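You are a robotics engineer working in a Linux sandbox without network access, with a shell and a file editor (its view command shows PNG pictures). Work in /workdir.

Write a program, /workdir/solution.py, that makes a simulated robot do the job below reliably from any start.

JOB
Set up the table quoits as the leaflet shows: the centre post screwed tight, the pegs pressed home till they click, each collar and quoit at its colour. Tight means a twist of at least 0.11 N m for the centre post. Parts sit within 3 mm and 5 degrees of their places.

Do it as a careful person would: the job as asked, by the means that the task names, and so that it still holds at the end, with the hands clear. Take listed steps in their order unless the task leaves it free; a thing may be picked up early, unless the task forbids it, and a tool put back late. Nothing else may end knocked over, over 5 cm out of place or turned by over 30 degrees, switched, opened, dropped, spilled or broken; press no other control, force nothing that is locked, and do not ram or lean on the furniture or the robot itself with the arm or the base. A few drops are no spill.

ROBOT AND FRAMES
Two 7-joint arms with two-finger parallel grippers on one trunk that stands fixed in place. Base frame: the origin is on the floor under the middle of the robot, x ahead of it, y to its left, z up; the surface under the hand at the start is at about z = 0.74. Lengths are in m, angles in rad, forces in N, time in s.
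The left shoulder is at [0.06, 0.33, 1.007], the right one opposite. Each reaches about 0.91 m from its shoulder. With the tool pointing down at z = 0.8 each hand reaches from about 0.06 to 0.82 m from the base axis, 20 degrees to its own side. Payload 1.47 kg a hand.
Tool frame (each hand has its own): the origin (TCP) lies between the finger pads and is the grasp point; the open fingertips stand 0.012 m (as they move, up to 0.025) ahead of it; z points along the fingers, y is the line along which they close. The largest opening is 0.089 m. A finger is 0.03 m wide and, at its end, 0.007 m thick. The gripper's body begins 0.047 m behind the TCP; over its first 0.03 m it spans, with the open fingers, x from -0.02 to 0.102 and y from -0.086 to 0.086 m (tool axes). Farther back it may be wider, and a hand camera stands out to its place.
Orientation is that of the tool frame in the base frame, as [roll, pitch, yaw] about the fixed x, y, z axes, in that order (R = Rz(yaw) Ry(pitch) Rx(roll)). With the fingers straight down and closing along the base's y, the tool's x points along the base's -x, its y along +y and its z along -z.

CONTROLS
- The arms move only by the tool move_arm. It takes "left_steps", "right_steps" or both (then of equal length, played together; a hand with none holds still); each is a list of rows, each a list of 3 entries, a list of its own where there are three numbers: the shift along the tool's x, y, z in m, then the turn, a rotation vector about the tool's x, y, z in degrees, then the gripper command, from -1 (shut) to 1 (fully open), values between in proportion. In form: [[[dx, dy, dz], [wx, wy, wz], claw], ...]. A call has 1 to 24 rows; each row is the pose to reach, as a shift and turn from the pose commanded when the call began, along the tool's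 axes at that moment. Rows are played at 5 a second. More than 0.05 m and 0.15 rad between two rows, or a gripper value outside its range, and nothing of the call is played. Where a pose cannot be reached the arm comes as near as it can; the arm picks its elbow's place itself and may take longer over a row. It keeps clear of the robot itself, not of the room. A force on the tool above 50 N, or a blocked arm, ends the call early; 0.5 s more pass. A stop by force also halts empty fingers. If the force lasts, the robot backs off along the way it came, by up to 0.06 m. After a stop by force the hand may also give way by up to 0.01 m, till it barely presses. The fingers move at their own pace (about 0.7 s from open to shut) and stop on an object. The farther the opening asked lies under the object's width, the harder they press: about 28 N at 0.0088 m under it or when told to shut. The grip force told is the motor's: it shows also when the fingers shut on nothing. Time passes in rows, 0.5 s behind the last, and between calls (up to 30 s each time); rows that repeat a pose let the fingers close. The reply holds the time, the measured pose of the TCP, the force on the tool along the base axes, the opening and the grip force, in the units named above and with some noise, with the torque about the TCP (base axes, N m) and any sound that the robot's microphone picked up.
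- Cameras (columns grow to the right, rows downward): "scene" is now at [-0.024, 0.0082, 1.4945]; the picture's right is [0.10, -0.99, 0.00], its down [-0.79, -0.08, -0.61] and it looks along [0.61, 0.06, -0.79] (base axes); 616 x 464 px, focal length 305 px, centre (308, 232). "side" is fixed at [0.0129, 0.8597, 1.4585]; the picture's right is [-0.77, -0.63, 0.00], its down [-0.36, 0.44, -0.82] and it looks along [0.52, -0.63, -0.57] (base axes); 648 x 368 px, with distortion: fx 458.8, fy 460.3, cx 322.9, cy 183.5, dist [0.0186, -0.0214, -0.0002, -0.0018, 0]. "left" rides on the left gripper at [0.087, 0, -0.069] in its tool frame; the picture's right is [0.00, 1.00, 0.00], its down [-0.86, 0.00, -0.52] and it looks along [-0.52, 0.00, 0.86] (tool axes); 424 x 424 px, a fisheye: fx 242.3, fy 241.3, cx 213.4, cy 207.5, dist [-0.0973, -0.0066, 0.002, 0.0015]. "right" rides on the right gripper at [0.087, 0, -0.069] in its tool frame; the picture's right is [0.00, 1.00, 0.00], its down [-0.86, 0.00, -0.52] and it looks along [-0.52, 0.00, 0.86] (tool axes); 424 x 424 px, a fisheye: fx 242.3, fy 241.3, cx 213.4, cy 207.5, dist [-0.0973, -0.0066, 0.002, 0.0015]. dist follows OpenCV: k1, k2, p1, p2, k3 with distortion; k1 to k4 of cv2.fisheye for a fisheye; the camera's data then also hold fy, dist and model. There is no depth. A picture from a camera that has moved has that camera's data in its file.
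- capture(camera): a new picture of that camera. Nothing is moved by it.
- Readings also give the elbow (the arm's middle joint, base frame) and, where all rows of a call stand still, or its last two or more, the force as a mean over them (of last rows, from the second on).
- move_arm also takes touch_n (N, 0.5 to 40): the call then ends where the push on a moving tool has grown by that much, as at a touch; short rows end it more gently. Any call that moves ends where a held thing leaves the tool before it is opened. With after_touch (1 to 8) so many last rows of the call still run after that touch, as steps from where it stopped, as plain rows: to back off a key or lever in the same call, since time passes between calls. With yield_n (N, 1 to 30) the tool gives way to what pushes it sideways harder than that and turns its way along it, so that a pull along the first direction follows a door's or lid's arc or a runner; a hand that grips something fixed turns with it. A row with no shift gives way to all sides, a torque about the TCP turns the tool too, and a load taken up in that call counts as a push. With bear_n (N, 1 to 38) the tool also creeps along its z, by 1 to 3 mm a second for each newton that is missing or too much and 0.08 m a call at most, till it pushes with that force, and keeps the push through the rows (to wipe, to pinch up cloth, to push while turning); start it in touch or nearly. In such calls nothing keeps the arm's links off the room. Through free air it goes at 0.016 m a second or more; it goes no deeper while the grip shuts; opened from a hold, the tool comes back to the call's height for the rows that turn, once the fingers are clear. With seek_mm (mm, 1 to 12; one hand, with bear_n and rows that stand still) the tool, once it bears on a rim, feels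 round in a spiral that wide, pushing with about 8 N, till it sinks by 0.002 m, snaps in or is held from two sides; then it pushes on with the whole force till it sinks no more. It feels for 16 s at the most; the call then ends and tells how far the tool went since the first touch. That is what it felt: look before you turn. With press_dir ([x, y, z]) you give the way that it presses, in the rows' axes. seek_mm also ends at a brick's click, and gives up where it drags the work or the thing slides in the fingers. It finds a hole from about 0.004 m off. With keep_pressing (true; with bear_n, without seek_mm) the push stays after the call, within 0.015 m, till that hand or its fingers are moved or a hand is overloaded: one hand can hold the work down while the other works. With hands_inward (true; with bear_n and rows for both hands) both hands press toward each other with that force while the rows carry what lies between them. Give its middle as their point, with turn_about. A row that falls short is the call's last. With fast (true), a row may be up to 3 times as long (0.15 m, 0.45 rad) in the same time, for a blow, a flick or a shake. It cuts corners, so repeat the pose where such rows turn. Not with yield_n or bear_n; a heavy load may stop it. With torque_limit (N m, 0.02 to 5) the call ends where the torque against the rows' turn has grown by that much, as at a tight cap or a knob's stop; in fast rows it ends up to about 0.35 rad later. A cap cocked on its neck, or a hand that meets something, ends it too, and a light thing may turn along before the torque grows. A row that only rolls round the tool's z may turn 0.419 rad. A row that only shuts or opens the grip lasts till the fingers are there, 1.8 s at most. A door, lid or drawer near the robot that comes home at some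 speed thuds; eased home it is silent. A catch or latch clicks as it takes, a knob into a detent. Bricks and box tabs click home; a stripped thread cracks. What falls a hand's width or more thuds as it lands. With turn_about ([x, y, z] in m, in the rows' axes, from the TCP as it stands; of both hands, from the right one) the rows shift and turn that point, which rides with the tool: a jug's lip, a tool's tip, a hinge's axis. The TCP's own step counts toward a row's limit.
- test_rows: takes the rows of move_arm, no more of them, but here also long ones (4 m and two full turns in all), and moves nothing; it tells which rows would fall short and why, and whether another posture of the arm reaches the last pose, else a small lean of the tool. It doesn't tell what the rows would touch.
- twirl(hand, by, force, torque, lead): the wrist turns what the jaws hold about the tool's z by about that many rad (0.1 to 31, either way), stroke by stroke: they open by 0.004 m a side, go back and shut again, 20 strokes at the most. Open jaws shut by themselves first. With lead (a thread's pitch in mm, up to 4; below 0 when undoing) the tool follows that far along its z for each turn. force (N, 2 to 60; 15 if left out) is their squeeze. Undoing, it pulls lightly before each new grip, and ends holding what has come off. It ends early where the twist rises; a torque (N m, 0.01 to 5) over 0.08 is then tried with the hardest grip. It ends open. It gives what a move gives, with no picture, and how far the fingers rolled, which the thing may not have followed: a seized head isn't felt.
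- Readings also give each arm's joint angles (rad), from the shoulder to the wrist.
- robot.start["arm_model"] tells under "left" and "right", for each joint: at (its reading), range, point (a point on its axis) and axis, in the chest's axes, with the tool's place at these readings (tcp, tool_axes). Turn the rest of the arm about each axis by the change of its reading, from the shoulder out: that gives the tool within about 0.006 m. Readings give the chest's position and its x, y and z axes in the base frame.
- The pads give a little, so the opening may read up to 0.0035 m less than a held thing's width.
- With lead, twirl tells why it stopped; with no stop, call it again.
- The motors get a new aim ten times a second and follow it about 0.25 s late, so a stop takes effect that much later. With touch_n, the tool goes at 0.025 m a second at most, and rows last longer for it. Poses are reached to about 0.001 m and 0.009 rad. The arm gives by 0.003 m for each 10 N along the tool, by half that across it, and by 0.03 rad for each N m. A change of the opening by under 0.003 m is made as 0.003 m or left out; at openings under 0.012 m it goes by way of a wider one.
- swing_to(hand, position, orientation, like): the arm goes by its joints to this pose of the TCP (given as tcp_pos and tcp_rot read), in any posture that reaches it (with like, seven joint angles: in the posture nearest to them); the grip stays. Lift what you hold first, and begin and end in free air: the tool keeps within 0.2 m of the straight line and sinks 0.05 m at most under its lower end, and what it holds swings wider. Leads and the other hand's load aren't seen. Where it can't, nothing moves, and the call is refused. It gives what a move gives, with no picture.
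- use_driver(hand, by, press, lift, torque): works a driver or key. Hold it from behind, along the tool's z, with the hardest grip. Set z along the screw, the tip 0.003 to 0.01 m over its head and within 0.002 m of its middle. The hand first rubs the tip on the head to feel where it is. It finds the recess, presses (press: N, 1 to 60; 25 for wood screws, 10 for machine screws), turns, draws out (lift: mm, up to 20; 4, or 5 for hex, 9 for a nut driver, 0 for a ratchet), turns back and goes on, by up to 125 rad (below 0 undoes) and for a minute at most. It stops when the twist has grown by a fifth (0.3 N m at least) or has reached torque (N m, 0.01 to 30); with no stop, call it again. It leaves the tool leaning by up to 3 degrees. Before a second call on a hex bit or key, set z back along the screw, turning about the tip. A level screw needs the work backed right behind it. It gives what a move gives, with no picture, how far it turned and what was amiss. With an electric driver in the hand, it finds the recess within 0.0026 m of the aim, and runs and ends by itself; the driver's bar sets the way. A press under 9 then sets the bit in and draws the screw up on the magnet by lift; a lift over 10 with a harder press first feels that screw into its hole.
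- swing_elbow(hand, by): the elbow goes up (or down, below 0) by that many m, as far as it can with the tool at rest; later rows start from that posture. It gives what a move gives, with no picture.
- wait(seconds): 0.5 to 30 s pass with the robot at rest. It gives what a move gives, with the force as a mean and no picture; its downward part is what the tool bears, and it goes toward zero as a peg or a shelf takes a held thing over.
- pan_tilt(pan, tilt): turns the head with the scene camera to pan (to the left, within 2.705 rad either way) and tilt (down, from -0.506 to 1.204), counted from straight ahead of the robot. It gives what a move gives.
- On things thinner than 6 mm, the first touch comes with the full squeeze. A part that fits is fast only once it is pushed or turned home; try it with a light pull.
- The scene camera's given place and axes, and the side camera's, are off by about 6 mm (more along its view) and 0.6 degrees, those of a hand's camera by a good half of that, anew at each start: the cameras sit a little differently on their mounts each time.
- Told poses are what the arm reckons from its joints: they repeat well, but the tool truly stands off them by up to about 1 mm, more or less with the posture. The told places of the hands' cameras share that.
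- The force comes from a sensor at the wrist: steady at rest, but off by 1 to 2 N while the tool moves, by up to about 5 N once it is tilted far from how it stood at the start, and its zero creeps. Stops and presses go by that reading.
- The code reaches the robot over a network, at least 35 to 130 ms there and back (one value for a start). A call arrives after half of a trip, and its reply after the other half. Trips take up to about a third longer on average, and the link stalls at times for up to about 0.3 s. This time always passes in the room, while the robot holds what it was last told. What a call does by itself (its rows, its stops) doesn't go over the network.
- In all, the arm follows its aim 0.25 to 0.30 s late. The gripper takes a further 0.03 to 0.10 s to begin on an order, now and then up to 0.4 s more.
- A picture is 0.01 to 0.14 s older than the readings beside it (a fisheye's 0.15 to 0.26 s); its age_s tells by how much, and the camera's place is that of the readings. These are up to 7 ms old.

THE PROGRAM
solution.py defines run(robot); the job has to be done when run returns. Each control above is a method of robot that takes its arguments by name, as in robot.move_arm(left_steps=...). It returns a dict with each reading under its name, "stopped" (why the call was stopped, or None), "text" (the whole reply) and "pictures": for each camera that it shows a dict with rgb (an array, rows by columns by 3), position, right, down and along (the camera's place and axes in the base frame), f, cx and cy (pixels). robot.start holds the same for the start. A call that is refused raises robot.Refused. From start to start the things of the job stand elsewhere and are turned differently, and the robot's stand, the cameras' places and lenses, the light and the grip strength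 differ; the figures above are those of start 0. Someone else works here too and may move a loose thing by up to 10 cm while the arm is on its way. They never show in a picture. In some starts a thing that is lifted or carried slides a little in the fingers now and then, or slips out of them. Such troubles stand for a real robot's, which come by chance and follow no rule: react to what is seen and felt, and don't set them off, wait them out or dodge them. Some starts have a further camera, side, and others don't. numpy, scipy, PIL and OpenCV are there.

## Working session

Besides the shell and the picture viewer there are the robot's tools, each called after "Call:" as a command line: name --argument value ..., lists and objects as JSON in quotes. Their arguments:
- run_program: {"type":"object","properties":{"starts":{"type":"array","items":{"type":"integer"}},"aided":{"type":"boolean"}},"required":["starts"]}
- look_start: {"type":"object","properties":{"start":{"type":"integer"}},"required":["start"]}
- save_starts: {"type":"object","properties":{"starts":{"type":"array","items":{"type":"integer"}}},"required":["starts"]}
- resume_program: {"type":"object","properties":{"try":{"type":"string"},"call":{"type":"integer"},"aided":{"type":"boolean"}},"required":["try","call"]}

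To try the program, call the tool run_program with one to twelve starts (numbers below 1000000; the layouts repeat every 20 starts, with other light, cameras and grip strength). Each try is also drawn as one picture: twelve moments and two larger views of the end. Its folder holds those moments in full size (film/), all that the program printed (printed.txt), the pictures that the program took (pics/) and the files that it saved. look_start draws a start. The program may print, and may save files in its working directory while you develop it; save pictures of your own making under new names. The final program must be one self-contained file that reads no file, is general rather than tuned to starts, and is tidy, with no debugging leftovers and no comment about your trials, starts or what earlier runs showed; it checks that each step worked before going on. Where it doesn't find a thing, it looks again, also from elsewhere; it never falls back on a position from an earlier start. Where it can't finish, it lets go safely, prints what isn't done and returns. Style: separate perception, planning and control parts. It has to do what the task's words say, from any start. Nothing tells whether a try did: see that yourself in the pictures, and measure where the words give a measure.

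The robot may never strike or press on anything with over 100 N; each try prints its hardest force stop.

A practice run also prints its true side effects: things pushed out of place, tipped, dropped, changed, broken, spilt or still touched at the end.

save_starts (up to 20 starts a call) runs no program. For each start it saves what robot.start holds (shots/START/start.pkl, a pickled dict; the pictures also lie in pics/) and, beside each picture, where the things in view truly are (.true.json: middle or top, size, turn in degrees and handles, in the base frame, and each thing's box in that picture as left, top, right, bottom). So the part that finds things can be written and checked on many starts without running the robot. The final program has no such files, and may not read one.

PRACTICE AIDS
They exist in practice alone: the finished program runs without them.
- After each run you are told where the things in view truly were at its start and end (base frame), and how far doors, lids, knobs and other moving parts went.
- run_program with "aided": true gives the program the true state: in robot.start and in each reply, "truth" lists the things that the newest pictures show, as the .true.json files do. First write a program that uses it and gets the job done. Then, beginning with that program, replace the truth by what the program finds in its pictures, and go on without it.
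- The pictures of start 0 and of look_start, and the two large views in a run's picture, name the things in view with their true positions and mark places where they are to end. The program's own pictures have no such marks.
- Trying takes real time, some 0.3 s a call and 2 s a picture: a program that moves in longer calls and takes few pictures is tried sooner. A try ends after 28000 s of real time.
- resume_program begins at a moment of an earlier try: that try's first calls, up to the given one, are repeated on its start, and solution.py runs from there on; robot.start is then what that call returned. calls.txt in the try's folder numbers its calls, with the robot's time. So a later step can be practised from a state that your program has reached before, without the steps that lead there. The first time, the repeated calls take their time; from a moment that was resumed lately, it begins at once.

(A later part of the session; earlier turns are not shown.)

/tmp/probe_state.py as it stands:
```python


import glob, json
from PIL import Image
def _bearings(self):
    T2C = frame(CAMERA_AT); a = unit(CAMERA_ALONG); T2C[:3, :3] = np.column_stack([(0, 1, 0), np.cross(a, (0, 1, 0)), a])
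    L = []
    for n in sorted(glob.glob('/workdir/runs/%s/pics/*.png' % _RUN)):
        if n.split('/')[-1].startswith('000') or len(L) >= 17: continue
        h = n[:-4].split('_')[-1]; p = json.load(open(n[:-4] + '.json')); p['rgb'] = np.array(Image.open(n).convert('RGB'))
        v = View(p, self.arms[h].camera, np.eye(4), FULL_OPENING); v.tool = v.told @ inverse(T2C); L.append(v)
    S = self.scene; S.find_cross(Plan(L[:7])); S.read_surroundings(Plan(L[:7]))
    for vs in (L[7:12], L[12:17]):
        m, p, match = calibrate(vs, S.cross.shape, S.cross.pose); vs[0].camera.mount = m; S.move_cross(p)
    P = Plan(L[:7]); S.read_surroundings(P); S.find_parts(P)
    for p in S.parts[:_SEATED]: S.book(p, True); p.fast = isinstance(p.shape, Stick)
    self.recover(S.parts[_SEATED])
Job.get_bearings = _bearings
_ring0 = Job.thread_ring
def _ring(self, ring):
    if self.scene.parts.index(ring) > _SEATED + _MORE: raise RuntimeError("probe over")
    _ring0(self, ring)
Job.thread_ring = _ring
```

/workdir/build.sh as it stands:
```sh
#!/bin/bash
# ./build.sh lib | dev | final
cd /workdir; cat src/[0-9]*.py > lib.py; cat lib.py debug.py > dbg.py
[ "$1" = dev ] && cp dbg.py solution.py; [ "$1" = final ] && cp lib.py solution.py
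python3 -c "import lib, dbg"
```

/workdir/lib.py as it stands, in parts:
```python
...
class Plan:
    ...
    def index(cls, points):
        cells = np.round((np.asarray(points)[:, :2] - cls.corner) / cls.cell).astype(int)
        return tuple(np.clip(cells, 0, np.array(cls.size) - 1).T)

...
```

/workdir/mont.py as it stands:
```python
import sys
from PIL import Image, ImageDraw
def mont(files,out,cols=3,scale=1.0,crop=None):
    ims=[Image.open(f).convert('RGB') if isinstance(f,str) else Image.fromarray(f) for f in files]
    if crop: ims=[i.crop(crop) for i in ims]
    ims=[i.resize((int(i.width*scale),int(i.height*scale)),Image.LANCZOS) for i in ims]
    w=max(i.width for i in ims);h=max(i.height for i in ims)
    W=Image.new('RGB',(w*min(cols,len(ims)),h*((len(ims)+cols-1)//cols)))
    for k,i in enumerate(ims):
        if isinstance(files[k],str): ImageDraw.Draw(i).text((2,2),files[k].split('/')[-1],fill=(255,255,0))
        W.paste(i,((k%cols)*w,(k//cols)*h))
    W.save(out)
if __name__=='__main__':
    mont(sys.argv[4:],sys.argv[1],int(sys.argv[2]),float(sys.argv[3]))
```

```bash
cd /workdir && sed -n 190,235p runs/041_start139/calls.txt | cut -c1-220; cat runs/041_start139/printed.txt | head -30
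```

```text
190 360.3 s move_arm
191 361.9 s move_arm
192 362.0 s capture
193 366.5 s move_arm
194 366.6 s capture
195 368.3 s move_arm
196 370.3 s move_arm
197 370.5 s capture
198 372.1 s move_arm
199 374.3 s move_arm
200 375.3 s move_arm
201 376.7 s move_arm
202 376.7 s capture
203 382.0 s move_arm
204 382.1 s capture
205 384.2 s move_arm
206 384.2 s capture
207 385.8 s move_arm
208 387.2 s move_arm
209 388.6 s move_arm
210 390.0 s move_arm
211 391.5 s move_arm
212 392.9 s move_arm
213 394.3 s move_arm
214 395.8 s move_arm
215 405.3 s move_arm
216 406.5 s move_arm
217 407.7 s move_arm
218 408.9 s move_arm
219 410.2 s move_arm
220 411.4 s move_arm
221 412.6 s move_arm
222 413.8 s move_arm
223 415.0 s move_arm
224 416.2 s move_arm
225 417.4 s move_arm
226 418.6 s move_arm
227 420.6 s move_arm
228 422.4 s move_arm
229 424.2 s move_arm
230 424.3 s capture
231 426.5 s move_arm
232 428.9 s move_arm
233 430.1 s move_arm
234 431.3 s move_arm
235 432.5 s move_arm
Setback while trying to press home the peg for green: the peg for green does not go home.
Setback while trying to press home the peg for green: the peg for green does not go home.
Setback while trying to press home the peg for green: the peg for green does not go home.
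Setback while trying to press home the peg for green: the peg for green does not go home.
Setback while trying to press home the peg for green: the peg for green does not go home.
Setback while trying to press home the peg for green: the peg for green does not go home.
Setback while trying to press home the peg for green: the peg for green does not go home.
Setback while trying to press home the peg for green: the peg for green does not go home.
Setback while trying to press home the peg for green: the peg for green does not go home.
Stopped: 9 attempts to press home the peg for green have failed.
Not done: press home the peg for green; put in the peg for yellow; press home the peg for yellow; put in the peg for red; press home the peg for red; put on the blue collar; put on the green collar; put on the yellow collar; put on the red collar; put on the white collar; put on the blue quoit; put on the green quoit; put on the yellow quoit; put on the red quoit; put on the white quoit.
```

```bash
cd /workdir && cat /tmp/probe_show.py; diff /tmp/probe_show.py solution.py && echo same; sed -n 211,300p src/30_scene.py; sed -n 215,250p runs/041_start137/calls.txt | tr '\n' ';'
```

```text
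def run(robot):
    s = robot.start
    print('|'.join(l for l in s['text'].split('\n') if not l.startswith(('right', 'chest', 'head', 'left joints', 'left_elbow')))[:700])
same
    def track(self, part, view):
        """Update a loose part from a new view; False where that shows it to be no longer about where it was."""
        alone = self.fit_loose(part, part.pose, [view])
        if alone is None:
            return view.sees(part.spheres[:, :3], self.hiding(part)).mean() < 0.3
        joint = self.fit_loose(part, alone.pose, nearest_views(part.views, part.pose, 2) + [view], reach=4)
        agreed = joint and distance(joint.pose, alone.pose) < 0.004 and joint.match > 0.8 * alone.match
        part.pose, part.views = (joint.pose, joint.views) if agreed else (alone.pose, alone.views)
        return True

    def find_flat(self, part, plan):
        """Find a bar or a ring that lies flat."""
        fit = self.best_fit(part, plan.lying(part.shape, 6), plan.views)
        if fit and fit.merit > 0.45:
            part.pose, part.views, part.trust = fit.pose, fit.views, self.trust(fit)

    def find_fallen(self, part, plan, last_look):
        """Find a stick or a collar on its side. Rims and trims look alike, but they show in the first views too."""
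        shape, before, spheres, found = Fallen(part.shape), Plan(self.first_views), self.hiding(part), []
        guesses = plan.lying(shape, 10, TABLE + 0.002, ~plan.near(self.cross.spheres, 0.008), before)
        guesses += plan.lying(shape, 10, DECK, plan.near(self.cross.spheres, 0.004), before)
        guesses += plan.lying(shape, 5, RACK, plan.near(self.rack, 0.008), before)
        for guess in guesses:
            fit = self.fit_loose(part, guess @ ON_SIDE, nearest_views(plan.views, guess, 3), 9)
            if fit and not is_buried(carried(fit.pose, part.shape.spheres), spheres):
                earlier = Fit(shape, fit.pose @ inverse(ON_SIDE), nearest_views(before.views, guess, 3),
                              flat(0.002, 0.02), reach=3)
                contrast = relief(part.shape, fit.pose, nearest_views(plan.views, guess, 4), spheres)
                fit.merit -= 0.3 * earlier.match + 0.15 * ramp(contrast, 0.32, 0.17)
                if self.trust(fit) > 0.55 or last_look and fit.merit > 0.36:
                    found.append(fit)
        fit = max(found, key=self.trust, default=None)
        if fit and (part.pose is None or self.trust(fit) > part.trust):
            part.pose, part.views, part.trust = fit.pose, fit.views, self.trust(fit)

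    def footings(self, shape, place):
        """The heights at which the foot of an upright stick may be; one that was dropped can stand on the rack."""
        floor = self.floor([place])[0]
        if not len(self.rack):
            return [RACK - TENON if shape is PEG else floor]
        if not len(around(self.rack, place, 0.008)):
            return [floor]
        return [RACK - TENON, RACK] if shape is PEG else [RACK]

    def find_standing(self, plan):
        """Find the sticks that stand off the cross; the nearest peg gets the first seat."""
        wanted = self.loose([self.post, *self.pegs])
        found = []
        for place in plan.standing(~plan.near(self.cross.spheres, 0.025)):
            for shape, part in {part.shape: part for part in wanted}.items():
                for foot in self.footings(shape, place):
                    guess = frame((*place, foot + shape.height / 2))
                    guesses = [guess] + [shifted(guess, by) for by in circle(0.005, count=4)]
                    fit = self.best_fit(part, guesses, plan.views)
                    if fit and (fit.merit > 0.6 or self.trust(fit) > 0.5):
                        found.append((shape, fit))
        kept = []
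        for shape, fit in sorted(found, key=lambda entry: -self.trust(entry[1])):
            room = sum(part.shape is shape for part in wanted) - sum(kind is shape for kind, _ in kept)
            if room and all(distance(fit.pose, other.pose) > 0.02 for _, other in kept):
                kept.append((shape, fit))
        for shape, fit in sorted(kept, key=lambda entry: distance(entry[1].pose, self.cross.pose)):
            part = next(part for part in wanted if part.shape is shape and part.pose is None)
            part.pose, part.views = fit.pose, fit.views

    def find_holders(self):
        """Place the pin and the rack by the post and the pegs, while these still stand there."""
        if self.post.pose is not None and not len(self.pin):
            self.pin = balls(grid(*self.post.pose[:2, 3:], TRAY + np.array([0.003, 0.007, 0.011])), 0.0035)
        row = np.array([peg.pose[:3, 3] for peg in self.loose(self.pegs) if peg.pose is not None])
        if len(row) == len(self.pegs):
            along = np.linalg.svd(row - row.mean(0))[2][0]
            rack = frame((*row.mean(0)[:2], RACK - 0.004), np.arctan2(along[1], along[0]) * UP)
            top = grid(np.linspace(-0.096, 0.096, 28), np.linspace(-0.011, 0.011, 4), [0])
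            self.rack = carried(rack, balls(top, 0.004))

    def find_parts(self, plan, last_look=False):
        """Forget where the loose parts were, and find them anew; at the last look a doubtful find will do."""
        for part in self.loose():
            part.pose, part.views, part.trust = None, [], 1.0
        if self.loose([self.post, *self.pegs]):
            self.find_standing(plan)
            self.find_holders()
        for part in self.loose([self.upper, *self.collars, *self.quoits]):
            self.find_flat(part, plan)
        for part in self.loose([self.post, *self.pegs, *self.collars]):
            if self.first_views and (part.pose is None or part.trust < 0.65):
                self.find_fallen(part, plan, last_look)
        self.first_views = self.first_views or list(plan.views)

215 415.6 s capture;216 418.3 s move_arm;217 418.4 s capture;218 423.9 s move_arm;219 424.1 s capture;220 426.6 s move_arm;221 426.7 s capture;222 443.4 s move_arm;223 447.1 s move_arm;224 447.2 s capture;225 449.0 s move_arm;226 451.0 s move_arm;227 451.2 s capture;228 452.8 s move_arm;229 455.1 s move_arm;230 456.2 s move_arm;231 457.6 s move_arm;232 457.8 s capture;233 463.2 s move_arm;234 463.3 s capture;235 464.9 s move_arm;236 466.9 s move_arm;237 467.1 s capture;238 468.7 s move_arm;239 470.7 s move_arm;240 472.0 s move_arm;241 474.2 s move_arm;242 479.8 s move_arm;243 481.4 s move_arm;244 486.9 s move_arm;245 488.4 s move_arm;246 488.5 s capture;247 495.5 s move_arm;248 495.6 s capture;249 497.2 s move_arm;250 498.7 s move_arm;
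```

Call:
resume_program --try "041_start145" --call 238 --aided true

```text
start 145: the program ran to its end; ended at 458 s after 0 calls; force stops 0; side effects: quoit peg2 is still touched; picture: runs/044_start145/film.png
truly, at the start (base frame, m): lower cross bar middle [0.655, 0.1, 0.757], turned -90.0 degrees; upper cross bar middle [0.471, 0.402, 0.756], turned -93.0 degrees; red collar middle [0.651, 0.36, 0.754], turned -126.0 degrees; red quoit middle [0.671, -0.302, 0.753], turned -8.0 degrees; blue collar middle [0.592, 0.542, 0.754], turned -73.0 degrees; blue quoit middle [0.529, -0.139, 0.753], turned 105.0 degrees; yellow collar middle [0.637, 0.286, 0.754], turned 86.0 degrees; yellow quoit middle [0.649, -0.217, 0.753], turned -92.0 degrees; green collar middle [0.614, 0.415, 0.754], turned -90.0 degrees; green quoit middle [0.5, -0.248, 0.753], turned -40.0 degrees; white collar middle [0.614, 0.469, 0.754], turned -90.0 degrees; white quoit middle [0.677, -0.132, 0.753], turned 117.0 degrees; centre post middle [0.699, 0.309, 0.79], turned -90.0 degrees; peg middle [0.699, 0.514, 0.788], turned -90.0 degrees; peg middle [0.699, 0.464, 0.788], turned -90.0 degrees; peg middle [0.699, 0.414, 0.788], turned -90.0 degrees
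truly, at the end (base frame, m): lower cross bar middle [0.657, 0.097, 0.757], turned -91.0 degrees; upper cross bar middle [0.657, 0.098, 0.75], turned 0.0 degrees; red collar middle [0.65, 0.36, 0.754], turned -126.0 degrees; red quoit middle [0.671, -0.302, 0.753], turned -8.0 degrees; blue collar middle [0.592, 0.542, 0.754], turned -73.0 degrees; blue quoit middle [0.529, -0.139, 0.753], turned 105.0 degrees; yellow collar middle [0.636, 0.286, 0.754], turned 85.0 degrees; yellow quoit middle [0.649, -0.217, 0.753], turned -92.0 degrees; green collar middle [0.614, 0.415, 0.754], turned -90.0 degrees; green quoit middle [0.5, -0.248, 0.753], turned -40.0 degrees; white collar middle [0.614, 0.469, 0.754], turned -90.0 degrees; white quoit middle [0.677, -0.132, 0.753], turned 117.0 degrees; centre post middle [0.657, 0.097, 0.802], turned -130.0 degrees; peg middle [0.699, 0.514, 0.788], turned -90.0 degrees; peg middle [0.699, 0.464, 0.788], turned -90.0 degrees; peg middle [0.699, 0.413, 0.788], turned -85.0 degrees
t: 457.5|left_tcp_pos: [0.6996, 0.4136, 0.8317]|left_tcp_rot: [-3.13, -0.246, 0.869]|left_force: [-0.1, 0.0, 0.0]|left_mean force: [-0.1, -0.05, -0.11]|left_torque: [-0.01, -0.02, -0.01]|left_gripper_width: 0.0136|left_gripper_force: 27.9|left_joint angles: [-0.283, 0.641, 0.246, 1.609, -0.468, 0.789, 1.087]
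```

```bash
cd /workdir && diff /tmp/probe_show.py solution.py && ls src && git status 2>/dev/null | head -3
```

```text
00_head.py
10_shapes.py
20_vision.py
30_scene.py
40_plan.py
50_control.py
55_skills.py
60_job.py
```

Call:
resume_program --try "041_start139" --call 215 --aided true

```text
start 139: the program ran to its end; ended at 405 s after 0 calls; force stops 0; side effects: quoit peg2 is still touched; picture: runs/045_start139/film.png
truly, at the start (base frame, m): lower cross bar middle [0.655, 0.1, 0.757], turned -90.0 degrees; upper cross bar middle [0.448, 0.242, 0.75], turned 93.0 degrees; red collar middle [0.563, 0.365, 0.754], turned -56.0 degrees; red quoit middle [0.639, -0.382, 0.752], turned 155.0 degrees; blue collar middle [0.62, 0.655, 0.746], turned 142.0 degrees; blue quoit middle [0.488, -0.125, 0.753], turned -72.0 degrees; yellow collar middle [0.591, 0.299, 0.754], turned 3.0 degrees; yellow quoit middle [0.656, -0.241, 0.753], turned -165.0 degrees; green collar middle [0.636, 0.409, 0.754], turned -86.0 degrees; green quoit middle [0.467, -0.258, 0.753], turned -70.0 degrees; white collar middle [0.61, 0.469, 0.754], turned -90.0 degrees; white quoit middle [0.588, -0.142, 0.753], turned 56.0 degrees; centre post middle [0.695, 0.31, 0.79], turned -90.0 degrees; peg middle [0.695, 0.515, 0.788], turned -90.0 degrees; peg middle [0.695, 0.465, 0.788], turned -90.0 degrees; peg middle [0.695, 0.415, 0.788], turned -90.0 degrees
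truly, at the end (base frame, m): lower cross bar middle [0.655, 0.099, 0.757], turned -88.0 degrees; upper cross bar middle [0.654, 0.099, 0.75], turned 2.0 degrees; red collar middle [0.563, 0.365, 0.754], turned -56.0 degrees; red quoit middle [0.639, -0.382, 0.752], turned 155.0 degrees; blue collar middle [0.62, 0.655, 0.746], turned 142.0 degrees; blue quoit middle [0.488, -0.125, 0.753], turned -72.0 degrees; yellow collar middle [0.591, 0.299, 0.754], turned 3.0 degrees; yellow quoit middle [0.656, -0.241, 0.753], turned -165.0 degrees; green collar middle [0.636, 0.409, 0.754], turned -86.0 degrees; green quoit middle [0.467, -0.258, 0.753], turned -70.0 degrees; white collar middle [0.61, 0.469, 0.754], turned -90.0 degrees; white quoit middle [0.588, -0.142, 0.753], turned 56.0 degrees; centre post middle [0.655, 0.099, 0.802], turned -126.0 degrees; peg middle [0.695, 0.515, 0.788], turned -90.0 degrees; peg middle [0.695, 0.465, 0.788], turned -90.0 degrees; peg middle [0.745, 0.102, 0.786], turned -169.0 degrees
t: 405.3|left_tcp_pos: [0.7441, 0.1027, 0.8072]|left_tcp_rot: [3.134, -0.147, -0.531]|left_force: [-0.1, 0.2, 1.2]|left_mean force: [-0.63, 0.0, 7.82]|left_torque: [0.02, -0.01, 0.0]|left_gripper_width: 0.0139|left_gripper_force: 27.5|left_joint angles: [0.098, 1.004, 0.377, 1.073, -0.333, 0.977, -0.075]|the left tool went since the first touch: [-0.0033, 0.0036, -0.0046]|heard: snap|stopped in row 5 (left hand): it sank and bears again, or is held from two sides; the commanded pose is now the measured one
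```

Call:
resume_program --try "041_start137" --call 239 --aided true

```text
start 137: the program ran to its end; ended at 471 s after 0 calls; force stops 0; side effects: quoit peg2 is still touched; picture: runs/046_start137/film.png
truly, at the start (base frame, m): lower cross bar middle [0.655, 0.1, 0.757], turned -90.0 degrees; upper cross bar middle [0.511, 0.498, 0.758], turned 74.0 degrees; red collar middle [0.61, 0.361, 0.754], turned -90.0 degrees; red quoit middle [0.575, -0.405, 0.745], turned -49.0 degrees; blue collar middle [0.699, 0.599, 0.746], turned -142.0 degrees; blue quoit middle [0.513, -0.153, 0.753], turned -82.0 degrees; yellow collar middle [0.627, 0.283, 0.754], turned -46.0 degrees; yellow quoit middle [0.614, -0.225, 0.753], turned -82.0 degrees; green collar middle [0.659, 0.405, 0.754], turned 9.0 degrees; green quoit middle [0.473, -0.267, 0.753], turned 13.0 degrees; white collar middle [0.61, 0.469, 0.754], turned -90.0 degrees; white quoit middle [0.634, -0.107, 0.753], turned -139.0 degrees; centre post middle [0.695, 0.31, 0.79], turned -90.0 degrees; peg middle [0.695, 0.515, 0.788], turned -90.0 degrees; peg middle [0.695, 0.465, 0.788], turned -90.0 degrees; peg middle [0.695, 0.415, 0.788], turned -90.0 degrees
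truly, at the end (base frame, m): lower cross bar middle [0.654, 0.102, 0.757], turned -91.0 degrees; upper cross bar middle [0.654, 0.102, 0.75], turned -1.0 degrees; red collar middle [0.61, 0.361, 0.754], turned -90.0 degrees; red quoit middle [0.575, -0.405, 0.745], turned -49.0 degrees; blue collar middle [0.699, 0.599, 0.746], turned -142.0 degrees; blue quoit middle [0.513, -0.153, 0.753], turned -82.0 degrees; yellow collar middle [0.627, 0.283, 0.754], turned -46.0 degrees; yellow quoit middle [0.614, -0.225, 0.753], turned -82.0 degrees; green collar middle [0.659, 0.405, 0.754], turned 9.0 degrees; green quoit middle [0.473, -0.267, 0.753], turned 13.0 degrees; white collar middle [0.61, 0.469, 0.754], turned -90.0 degrees; white quoit middle [0.634, -0.107, 0.753], turned -139.0 degrees; centre post middle [0.654, 0.102, 0.802], turned -131.0 degrees; peg middle [0.695, 0.515, 0.788], turned -90.0 degrees; peg middle [0.695, 0.465, 0.788], turned -90.0 degrees; peg middle [0.76, 0.095, 0.797], turned -163.0 degrees
t: 470.7|left_tcp_pos: [0.7571, 0.0989, 0.8093]|left_tcp_rot: [-3.14, -0.139, -1.073]|left_force: [-0.6, 0.5, 3.2]|left_mean force: [-0.79, 0.44, 3.1]|left_torque: [-0.03, 0.06, 0.0]|left_gripper_width: 0.014|left_gripper_force: 28.1|left_joint angles: [0.14, 1.134, 0.363, 0.808, -0.253, 1.134, -0.695]
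```

```bash
cd /workdir && cat > /tmp/probe_step.py <<'EOF'
import numpy as np
from scipy.spatial.transform import Rotation
np.set_printoptions(precision=4, suppress=True)
def run(robot):
    def show(tag, r):
        T = r['truth']['things'] if isinstance(r['truth'], dict) else r['truth']
        p = np.array(r['left_tcp_pos'])
        t = min([t for t in T if 'peg' in t['name']], key=lambda t: np.linalg.norm(np.array(t['centre']) - p))
        ex = [l[:60] for l in r['text'].split('\n') if l.startswith(('heard', 'stopped'))]
        print(tag, p, 'F', r['left_force'], 'w', r['left_gripper_width'], 'peg-tcp', (np.array(t['centre']) - p) * 1000, 'tilt', t['tilt'], ex)
    def step(r, d, **k):
        R = Rotation.from_euler('xyz', r['left_tcp_rot']).as_matrix()
        return robot.move_arm(left_steps=[[list(map(float, R.T @ d)), [0, 0, 0], -1]] * 3, **k)
    r = robot.wait(seconds=0.5); show('start', r)
    r = step(r, np.array([0.014, 0, 0])); show('aside', r)
    for i in range(12):
        r = step(r, np.array([0, 0, -0.002])); show(i, r)
EOF
cp /tmp/probe_step.py solution.py
```

```text
(no output)
```

Call:
resume_program --try "041_start137" --call 237 --aided true

```text
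start 137: the program ran to its end; ended at 485 s after 14 calls; force stops 0; side effects: quoit peg2 is still touched; picture: runs/047_start137/film.png
truly, at the start (base frame, m): lower cross bar middle [0.655, 0.1, 0.757], turned -90.0 degrees; upper cross bar middle [0.511, 0.498, 0.758], turned 74.0 degrees; red collar middle [0.61, 0.361, 0.754], turned -90.0 degrees; red quoit middle [0.575, -0.405, 0.745], turned -49.0 degrees; blue collar middle [0.699, 0.599, 0.746], turned -142.0 degrees; blue quoit middle [0.513, -0.153, 0.753], turned -82.0 degrees; yellow collar middle [0.627, 0.283, 0.754], turned -46.0 degrees; yellow quoit middle [0.614, -0.225, 0.753], turned -82.0 degrees; green collar middle [0.659, 0.405, 0.754], turned 9.0 degrees; green quoit middle [0.473, -0.267, 0.753], turned 13.0 degrees; white collar middle [0.61, 0.469, 0.754], turned -90.0 degrees; white quoit middle [0.634, -0.107, 0.753], turned -139.0 degrees; centre post middle [0.695, 0.31, 0.79], turned -90.0 degrees; peg middle [0.695, 0.515, 0.788], turned -90.0 degrees; peg middle [0.695, 0.465, 0.788], turned -90.0 degrees; peg middle [0.695, 0.415, 0.788], turned -90.0 degrees
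truly, at the end (base frame, m): lower cross bar middle [0.654, 0.102, 0.757], turned -91.0 degrees; upper cross bar middle [0.654, 0.102, 0.75], turned -1.0 degrees; red collar middle [0.61, 0.361, 0.754], turned -90.0 degrees; red quoit middle [0.575, -0.405, 0.745], turned -49.0 degrees; blue collar middle [0.699, 0.599, 0.746], turned -142.0 degrees; blue quoit middle [0.513, -0.153, 0.753], turned -82.0 degrees; yellow collar middle [0.627, 0.283, 0.754], turned -46.0 degrees; yellow quoit middle [0.614, -0.225, 0.753], turned -82.0 degrees; green collar middle [0.659, 0.405, 0.754], turned 9.0 degrees; green quoit middle [0.473, -0.267, 0.753], turned 13.0 degrees; white collar middle [0.61, 0.469, 0.754], turned -90.0 degrees; white quoit middle [0.634, -0.107, 0.753], turned -139.0 degrees; centre post middle [0.654, 0.102, 0.802], turned -131.0 degrees; peg middle [0.695, 0.515, 0.788], turned -90.0 degrees; peg middle [0.695, 0.465, 0.788], turned -90.0 degrees; peg middle [0.761, 0.095, 0.797], turned -163.0 degrees
start [0.7428 0.0992 0.827 ] F [-0.1, 0.4, 0.1] w 0.014 peg-tcp [  3.2  -4.2 -12. ] tilt 0 []
aside [0.7567 0.0993 0.8267] F [0.0, 0.2, -0.1] w 0.014 peg-tcp [  3.3  -4.3 -12.7] tilt 0 []
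0 [0.7567 0.0995 0.8245] F [-0.1, 0.4, -0.3] w 0.014 peg-tcp [  3.3  -4.5 -12.5] tilt 0 []
1 [0.757  0.0992 0.8227] F [0.0, 0.2, -0.1] w 0.014 peg-tcp [  3.   -4.2 -12.7] tilt 0 []
2 [0.757  0.0993 0.8207] F [0.0, 0.2, -0.3] w 0.014 peg-tcp [  3.   -4.3 -12.7] tilt 0 []
3 [0.7571 0.0993 0.8188] F [-0.1, 0.2, -0.1] w 0.014 peg-tcp [  2.9  -4.3 -12.8] tilt 0 []
4 [0.757  0.0994 0.817 ] F [0.1, 0.4, -0.1] w 0.014 peg-tcp [  3.   -4.4 -13. ] tilt 0 []
5 [0.7569 0.0992 0.815 ] F [0.0, 0.2, -0.1] w 0.014 peg-tcp [  3.1  -4.2 -12. ] tilt 0 []
6 [0.7567 0.0995 0.813 ] F [0.3, 0.1, -0.2] w 0.014 peg-tcp [  3.3  -4.5 -12. ] tilt 0 []
7 [0.7568 0.0991 0.8107] F [0.1, 0.2, 0.1] w 0.014 peg-tcp [  3.2  -4.1 -11.7] tilt 0 []
8 [0.7572 0.0993 0.8094] F [0.1, 0.2, 0.5] w 0.014 peg-tcp [  2.8  -4.3 -12.4] tilt 0 []
9 [0.7572 0.0993 0.8094] F [-0.9, 0.3, 2.8] w 0.014 peg-tcp [  2.8  -4.3 -12.4] tilt 0 []
10 [0.7573 0.0993 0.8094] F [-2.1, 0.7, 5.2] w 0.014 peg-tcp [  2.7  -4.3 -12.4] tilt 0 []
11 [0.7575 0.0992 0.8093] F [-3.4, 1.2, 7.5] w 0.014 peg-tcp [  3.5  -4.2 -12.3] tilt 0 []
```

```bash
cd /workdir && cat runs/041_start137/printed.txt; sed -n 160,211p src/30_scene.py; cat pv.py; cat runs/041_start137/calls.txt | sed -n 165,240p | tr '\n' ';'
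```

```text
Setback while trying to put in the peg for green: the peg for green left the fingers.
Setback while trying to put in the peg for green: the peg for green did not meet the cross.
The table quoits are set up.

    def _fit_lying(self, shape, guess, views, spheres, reach):
        long = isinstance(shape, (Bar, Fallen))
        spread = np.array([0.01, 0.01, 0.005, 0.15, 0.04, 0.05]) if isinstance(shape, Bar) else \
            np.array([0.008, 0.008, 0.005, 0, 0.1, 0.2]) if long else flat(0.008, 0, 0.005, 0.15)
        fit = Fit(shape, guess, views, spread, spheres, reach)
        if lean_of(fit.pose) > 0.2 and lean_of(guess) > 0.1:
            return fit
        # Most things lie level; on even ground it takes strong evidence to think otherwise, the more so on wood.
        floors = self.floor(carried(fit.pose, shape.spheres))
        underside = fit.pose[2, 3] - shape.height / 2
        even = np.ptp(floors) == 0 and floors[0] - 0.01 < underside < max(floors[0], TRAY) + 0.008
        height = floors[0] if even else min((TABLE, TRAY, DECK, RACK), key=lambda floor: abs(floor - underside))
        level = frame((*fit.pose[:2, 3], height + shape.height / 2), yaw_of(fit.pose) * UP)
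        lying = Fit(shape, level, views, flat(0.008, spread[5]), spheres, 4)
        evidence = 0.04 if not even else 0.15 if height <= TRAY else 0.3
        return lying if lying.match > fit.match - evidence else fit

    def fit_loose(self, part, guess, views, reach=8):
        """Fit a loose part; None where the views do not bear it out."""
        spheres = self.hiding(part)
        if is_on_side(guess):
            level = guess @ inverse(ON_SIDE)
            fits = [self._fit_lying(Fallen(part.shape), level @ frame(turn=yaw * UP), views, spheres, reach)
                    for yaw in ((0, np.pi) if isinstance(part.shape, Stick) else (0,))]
            fit = max(fits, key=lambda fit: fit.match)
            fit.pose = fit.pose @ ON_SIDE
        elif isinstance(part.shape, Stick):
            fit = Fit(part.shape, guess, views, flat(0.008, 0, 0.0005, 0.004), spheres, reach)
        else:
            fit = self._fit_lying(part.shape, guess, views, spheres, reach)
        plausible = TABLE < fit.pose[2, 3] < DECK + 0.04 and abs(lean_of(fit.pose) - lean_of(guess)) < 0.8
        # Against its rack a peg shows little more than its top, which will do if it is just where expected.
        confirmed = isinstance(part.shape, Stick) and not is_on_side(guess) and distance(fit.pose, guess) < 0.004
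        return fit if plausible and fit.match >= (0.25 if confirmed else 0.5) else None

    def trust(self, fit):
        """The merit of a fit, less for each time that a part could not be fetched from there."""
        return fit.merit - 0.12 * sum(distance(fit.pose, pose) < 0.02 for pose in self.mirages)

    def best_fit(self, part, guesses, views):
        """The most trusted fit from some guesses, or the first that is good enough."""
        best = None
        for guess in guesses:
            fit = self.fit_loose(part, guess, nearest_views(views, guess, 4 if isinstance(part.shape, Stick) else 2), 9)
            if fit and not is_buried(carried(fit.pose, part.shape.spheres), self.cross.spheres):
                best = max(best or fit, fit, key=self.trust)
                if self.trust(best) > 0.7:
                    break
        return best

    def track(self, part, view):
"""views from the pictures of a run without a log"""
from dev import *
TOOL_TO_CAM=frame(CAMERA_AT); _a=unit(CAMERA_ALONG); TOOL_TO_CAM[:3,:3]=np.column_stack([(0,1,0),np.cross(_a,(0,1,0)),_a])
def pic_views(run):
    f=folder(run); cams={h:Camera() for h in HANDS}; V={}
    for n in sorted(glob.glob(f+'/pics/*.png'),key=lambda n:int(n.split('/')[-1].split('_')[0])):
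        k,h=n.split('/')[-1][:-4].split('_'); k=int(k)
        if k==0: continue
        p=json.load(open(n[:-4]+'.json')); p['rgb']=np.array(Image.open(n).convert('RGB'))
        v=View(p,cams[h],np.eye(4),FULL_OPENING); v.tool=v.told@inverse(TOOL_TO_CAM); v.hand=h; V[k]=v
    return V
def bearings(V):
    L=[V[k] for k in sorted(V)]; S=Scene(); first=L[:7]
    assert S.find_cross(Plan(first)); S.read_surroundings(Plan(first))
    for vs in (L[7:12],L[12:17]):
        m,p,match=calibrate(vs,S.cross.shape,S.cross.pose); vs[0].camera.mount=m; S.move_cross(p)
    P=Plan(first); S.read_surroundings(P); S.find_parts(P); return S
165 335.8 s move_arm;166 337.2 s move_arm;167 337.4 s capture;168 343.0 s move_arm;169 343.8 s move_arm;170 343.9 s capture;171 345.5 s move_arm;172 347.6 s move_arm;173 347.7 s capture;174 349.3 s move_arm;175 350.8 s move_arm;176 352.3 s move_arm;177 353.8 s move_arm;178 355.3 s move_arm;179 356.8 s move_arm;180 358.6 s move_arm;181 359.8 s move_arm;182 361.1 s move_arm;183 362.4 s move_arm;184 363.6 s move_arm;185 365.0 s move_arm;186 366.2 s move_arm;187 367.5 s move_arm;188 368.8 s move_arm;189 370.0 s move_arm;190 371.3 s move_arm;191 372.4 s move_arm;192 374.0 s move_arm;193 374.1 s capture;194 379.0 s move_arm;195 379.1 s capture;196 380.8 s move_arm;197 382.5 s move_arm;198 382.6 s capture;199 384.1 s move_arm;200 386.4 s move_arm;201 387.5 s move_arm;202 388.9 s move_arm;203 389.1 s capture;204 391.6 s move_arm;205 392.6 s move_arm;206 396.3 s move_arm;207 400.0 s move_arm;208 400.1 s capture;209 405.1 s move_arm;210 405.2 s capture;211 409.5 s move_arm;212 412.8 s move_arm;213 412.9 s capture;214 415.4 s move_arm;215 415.6 s capture;216 418.3 s move_arm;217 418.4 s capture;218 423.9 s move_arm;219 424.1 s capture;220 426.6 s move_arm;221 426.7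 s capture;222 443.4 s move_arm;223 447.1 s move_arm;224 447.2 s capture;225 449.0 s move_arm;226 451.0 s move_arm;227 451.2 s capture;228 452.8 s move_arm;229 455.1 s move_arm;230 456.2 s move_arm;231 457.6 s move_arm;232 457.8 s capture;233 463.2 s move_arm;234 463.3 s capture;235 464.9 s move_arm;236 466.9 s move_arm;237 467.1 s capture;238 468.7 s move_arm;239 470.7 s move_arm;240 472.0 s move_arm;
```

```bash
cd /workdir && cat runs/029_start102/printed.txt | head -3; for r in 040_start131 042_start145; do echo == $r; grep -n "SETBACK" runs/$r/trace.txt; n=$(grep -n "peg for green left" runs/$r/trace.txt | head -1 | cut -d: -f1); sed -n "$((n-18)),$((n+2))p" runs/$r/trace.txt | cut -c1-230; done
```

```text
Setback while trying to put in the peg for red: the peg for red left the fingers.
Setback while trying to put in the peg for red: no hand can take the peg for red.
Setback while trying to put in the peg for red: the peg for red is not where it was.
== 040_start131
167:198 t383 SETBACK the peg for green left the fingers
182 t360      . l  [0.6538, 0.0132, 0.8082] F [1.6, -0.3, 7.7] Tz -0.01 w 0.014 ['heard: snap']
183 t361      . l  [0.6538, 0.0134, 0.8081] F [1.1, -1.8, 2.1] Tz -0.02 w 0.014 
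184 t363      . l  [0.6537, 0.0134, 0.8081] F [0.0, -0.9, 0.6] Tz 0.01 w 0.014 
185 t364      . l  [0.6537, 0.0135, 0.808] F [0.0, -0.4, -0.1] Tz 0.01 w 0.0256 
187 t365   cross True [0.6562 0.1039 0.75  ] y-1.2 l0.0 m0.92/331 | err [ 0.2  0.9 -0. ] y-91.0 T0
187 t365   seated peg for blue True 1 [-0.6  0.4  0.1] l0.6 m0.99/92 | -
187 t365   transfer peg for green ('left', array([ 0.715,  0.409,  0.811,  0.873,  0.107, -0.089]), 0.026, np.float64(0.03)) dt 0.2
187 t365 FETCH peg for green
187 t365   transfer peg for green ('left', array([ 0.715,  0.409,  0.811,  0.873,  0.107, -0.089]), 0.026, np.float64(0.03)) dt 0.2
189 t370   track peg for green True [0.7161 0.4095 0.7883] y0.0 l0.2 m0.95/279 3 | err [-0.9  0.5  0.3] y-89.0 T0
189 t370   transfer peg for green ('left', array([ 0.716,  0.409,  0.81 ,  0.872,  0.107, -0.086]), 0.026, np.float64(0.03)) dt 0.2
190 t372      . l  [0.7153, 0.4085, 0.8848] F [-0.2, -0.1, 0.2] Tz -0.01 w 0.0264 
192 t374   track peg for green True [0.7163 0.4096 0.7879] y-0.0 l0.3 m0.96/279 3 | err [-0.7  0.6 -0.1] y-89.0 T0
194 t378      . l {'touch_n': 4} [0.7159, 0.409, 0.8101] F [-0.1, -0.1, 0.3] Tz 0.0 w 0.0264 
195 t379      . l  [0.7159, 0.409, 0.8101] F [-0.2, -0.2, 0.3] Tz 0.0 w 0.014 
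196 t381   INHAND peg for green [-0.3  0.3  0.3 -0.3] F [0.2, -0.2, 0.2]
197 t381   held peg for green [0. 0. 0.] 0.52 0.52 /17 true [-0.3  0.3  0.3 -0.3] at [ 0.72  0.41  0.83  0.87  0.11 -0.08]
198 t383      . l  [0.7223, 0.3365, 0.9174] F [-0.2, -0.4, 0.0] Tz 0.01 w 0.0 ['heard: thud', 'stopped in row 9 (left hand): the held thing left the tool; the commanded pose is now the measured one']
198 t383 SETBACK the peg for green left the fingers
199 t384      . l  [0.7223, 0.3367, 0.9175] F [-0.1, -0.4, 0.2] Tz 0.02 w 0.012 
200 t388 SURVEY peg for green
== 042_start145
203:241 t460 SETBACK the peg for green left the fingers
508:561 t1032 SETBACK the red quoit left the fingers
221 t428   transfer peg for green ('left', array([ 0.698,  0.414,  0.81 ,  0.873,  0.187, -0.157]), 0.026, np.float64(0.03)) dt 0.4
221 t428 FETCH peg for green
221 t428   transfer peg for green ('left', array([ 0.698,  0.414,  0.81 ,  0.873,  0.187, -0.157]), 0.026, np.float64(0.03)) dt 0.4
223 t434   track peg for green True [0.6994 0.4147 0.7878] y0.0 l0.2 m0.85/278 3 | err [ 0.4  0.7 -0.2] y-90.0 T0
223 t434   transfer peg for green ('left', array([ 0.699,  0.414,  0.81 ,  0.872,  0.189, -0.154]), 0.026, np.float64(0.03)) dt 0.4
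224 t435      . l  [0.697, 0.4141, 0.8854] F [-0.1, 0.1, -0.2] Tz -0.02 w 0.0255 
226 t437   track peg for green True [0.6998 0.4149 0.7886] y0.0 l0.4 m0.85/279 3 | err [0.8 0.9 0.6] y-90.0 T0
228 t441      . l {'touch_n': 4} [0.6977, 0.4135, 0.8101] F [-0.1, 0.0, -0.1] Tz -0.01 w 0.0255 
229 t442      . l  [0.6978, 0.4136, 0.8103] F [-0.1, 0.0, 0.0] Tz -0.01 w 0.014 
230 t444   INHAND peg for green [-1.1  0.9  0.1 -0.5] F [-0.1, 0.0, -0.3]
231 t444   held peg for green [ 0. -0.  0.] 0.52 0.48 /17 true [-1.1  0.9  0.1 -0.5] at [ 0.7   0.41  0.83  0.88  0.2  -0.15]
233 t449   held peg for green [-0.  0.  0.] 0.44 0.48 /13 true [-1.1  0.9  0.1 -0.5] at [ 0.74  0.1   0.92 -0.74 -0.17 -0.18]
233 t449   cross True [0.6567 0.0988 0.75  ] y-2.7 l0.0 m0.97/233 | err [ 0.7  0.8 -0. ] y-93.0 T0
235 t451   held peg for green [0. 0. 0.] 0.36 0.36 /13 true [-1.1  0.9  0.1 -0.5] at [ 0.74  0.1   0.83 -0.74 -0.17 -0.18]
235 t451   cross True [0.6559 0.0984 0.75  ] y-2.6 l0.0 m0.76/180 | err [-0.1  0.4 -0. ] y-93.0 T0
240 t459      . l {'touch_n': 4} [0.7583, 0.095, 0.8191] F [-0.1, -0.1, 0.1] Tz 0.0 w 0.014 ['stopped in row 4 (left hand): the force on the tool changed by as much as was asked; the commanded pose now li']
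240 t459   over 12.4 | err [13.9 -1.6 -6.6] y177.0 T0
241 t460      . l  [0.744, 0.0958, 0.8269] F [-0.1, -0.1, -0.1] Tz -0.02 w 0.0 ['stopped in row 4 (left hand): the held thing left the tool; the commanded pose is now the measured one']
241 t460 SETBACK the peg for green left the fingers
242 t461      . l  [0.7441, 0.0958, 0.8271] F [-0.1, -0.2, -0.2] Tz -0.02 w 0.012 
244 t468 SURVEY peg for green
```

```bash
cd /workdir && grep -H "left the fingers" runs/*/printed.txt | sed 's/Setback while trying to [^:]*: //' | cut -c6-90 | awk -F'/printed.txt:' '{print $1, $2}' | column -c 200
```

```text
bash: column: command not found
```

```bash
cd /workdir && ls runs/041_start137/pics/*.png | sed 's/.*\///' | sort -n | awk -F_ '$1>225 && $1<282' | tr '\n' ' '; grep -n "def mont" -A8 dev.py | head -20
```

```text
227_left.png 229_left.png 232_left.png 238_left.png 243_right.png 245_right.png 249_left.png 251_left.png 253_left.png 255_left.png 257_left.png 261_left.png 264_left.png 269_left.png 271_left.png 275_left.png 
```

```bash
cd /workdir && python3 -c "
from PIL import Image
n=[229,232,238,261,264,269]
W=Image.new('RGB',(424*3,424*2))
for i,k in enumerate(n): W.paste(Image.open('runs/041_start137/pics/%d_left.png'%k),(424*(i%3),424*(i//3)))
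W.save('/tmp/m.png')"
```

```text
(no output)
```

View /tmp/m.png

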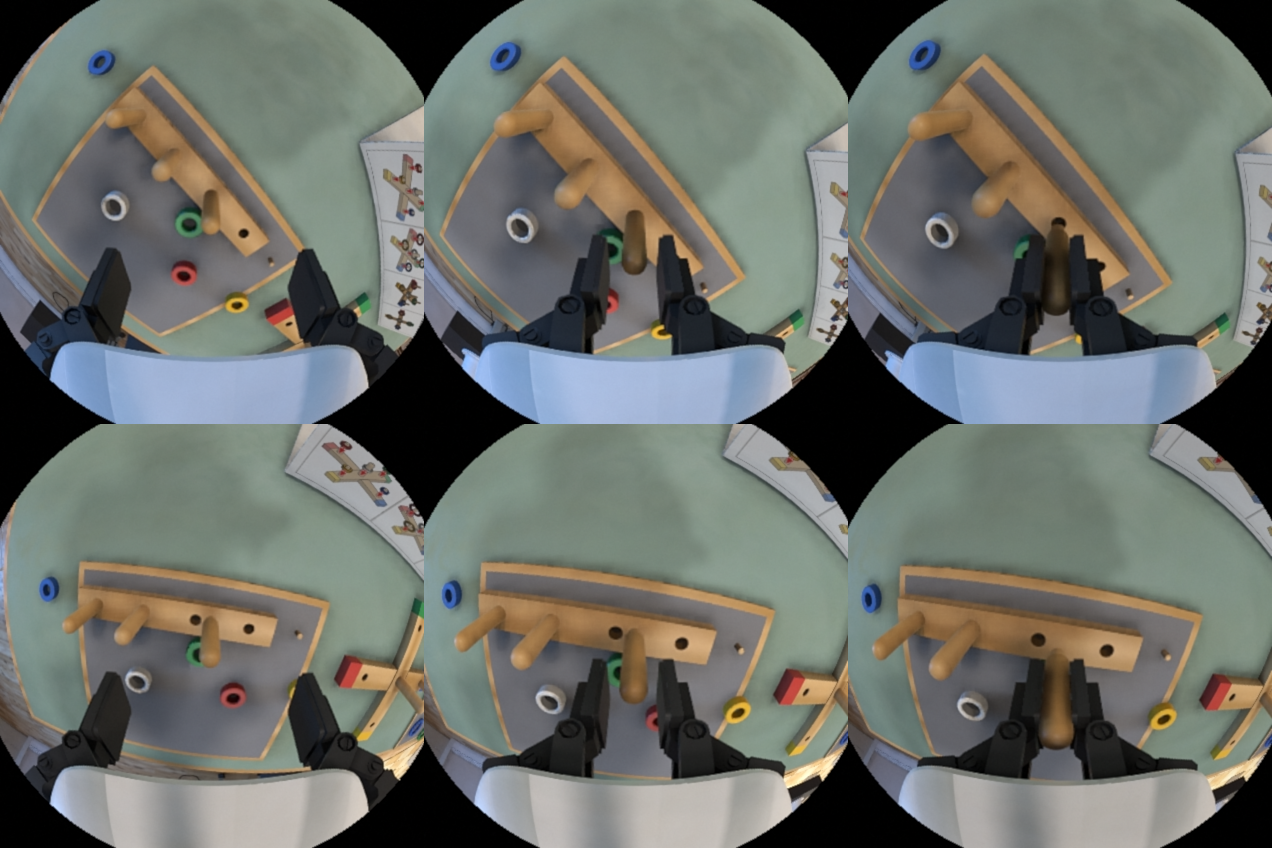

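```bash
cd /workdir && python3 - <<'EOF'
s=open('/tmp/probe_step.py').read()
s=s[:s.index("    r = step(r, np.array([0.014")]+"""    for d in (0.002, 0.002, 0.002, 0.002, 0.004, -0.012):
        r = step(r, np.array([0, 0, d])); show(d, r); print(r['left_mean force'], r['left_torque'])
"""
open('solution.py','w').write(s)
EOF
cat mkprobe.sh
```

```text
#!/bin/bash
# mkprobe.sh RUN SEATED MORE
cd /workdir; ./build.sh lib; (cat dbg.py; echo "_RUN, _SEATED, _MORE = '$1', $2, $3"; cat /tmp/probe_state.py) > solution.py
```

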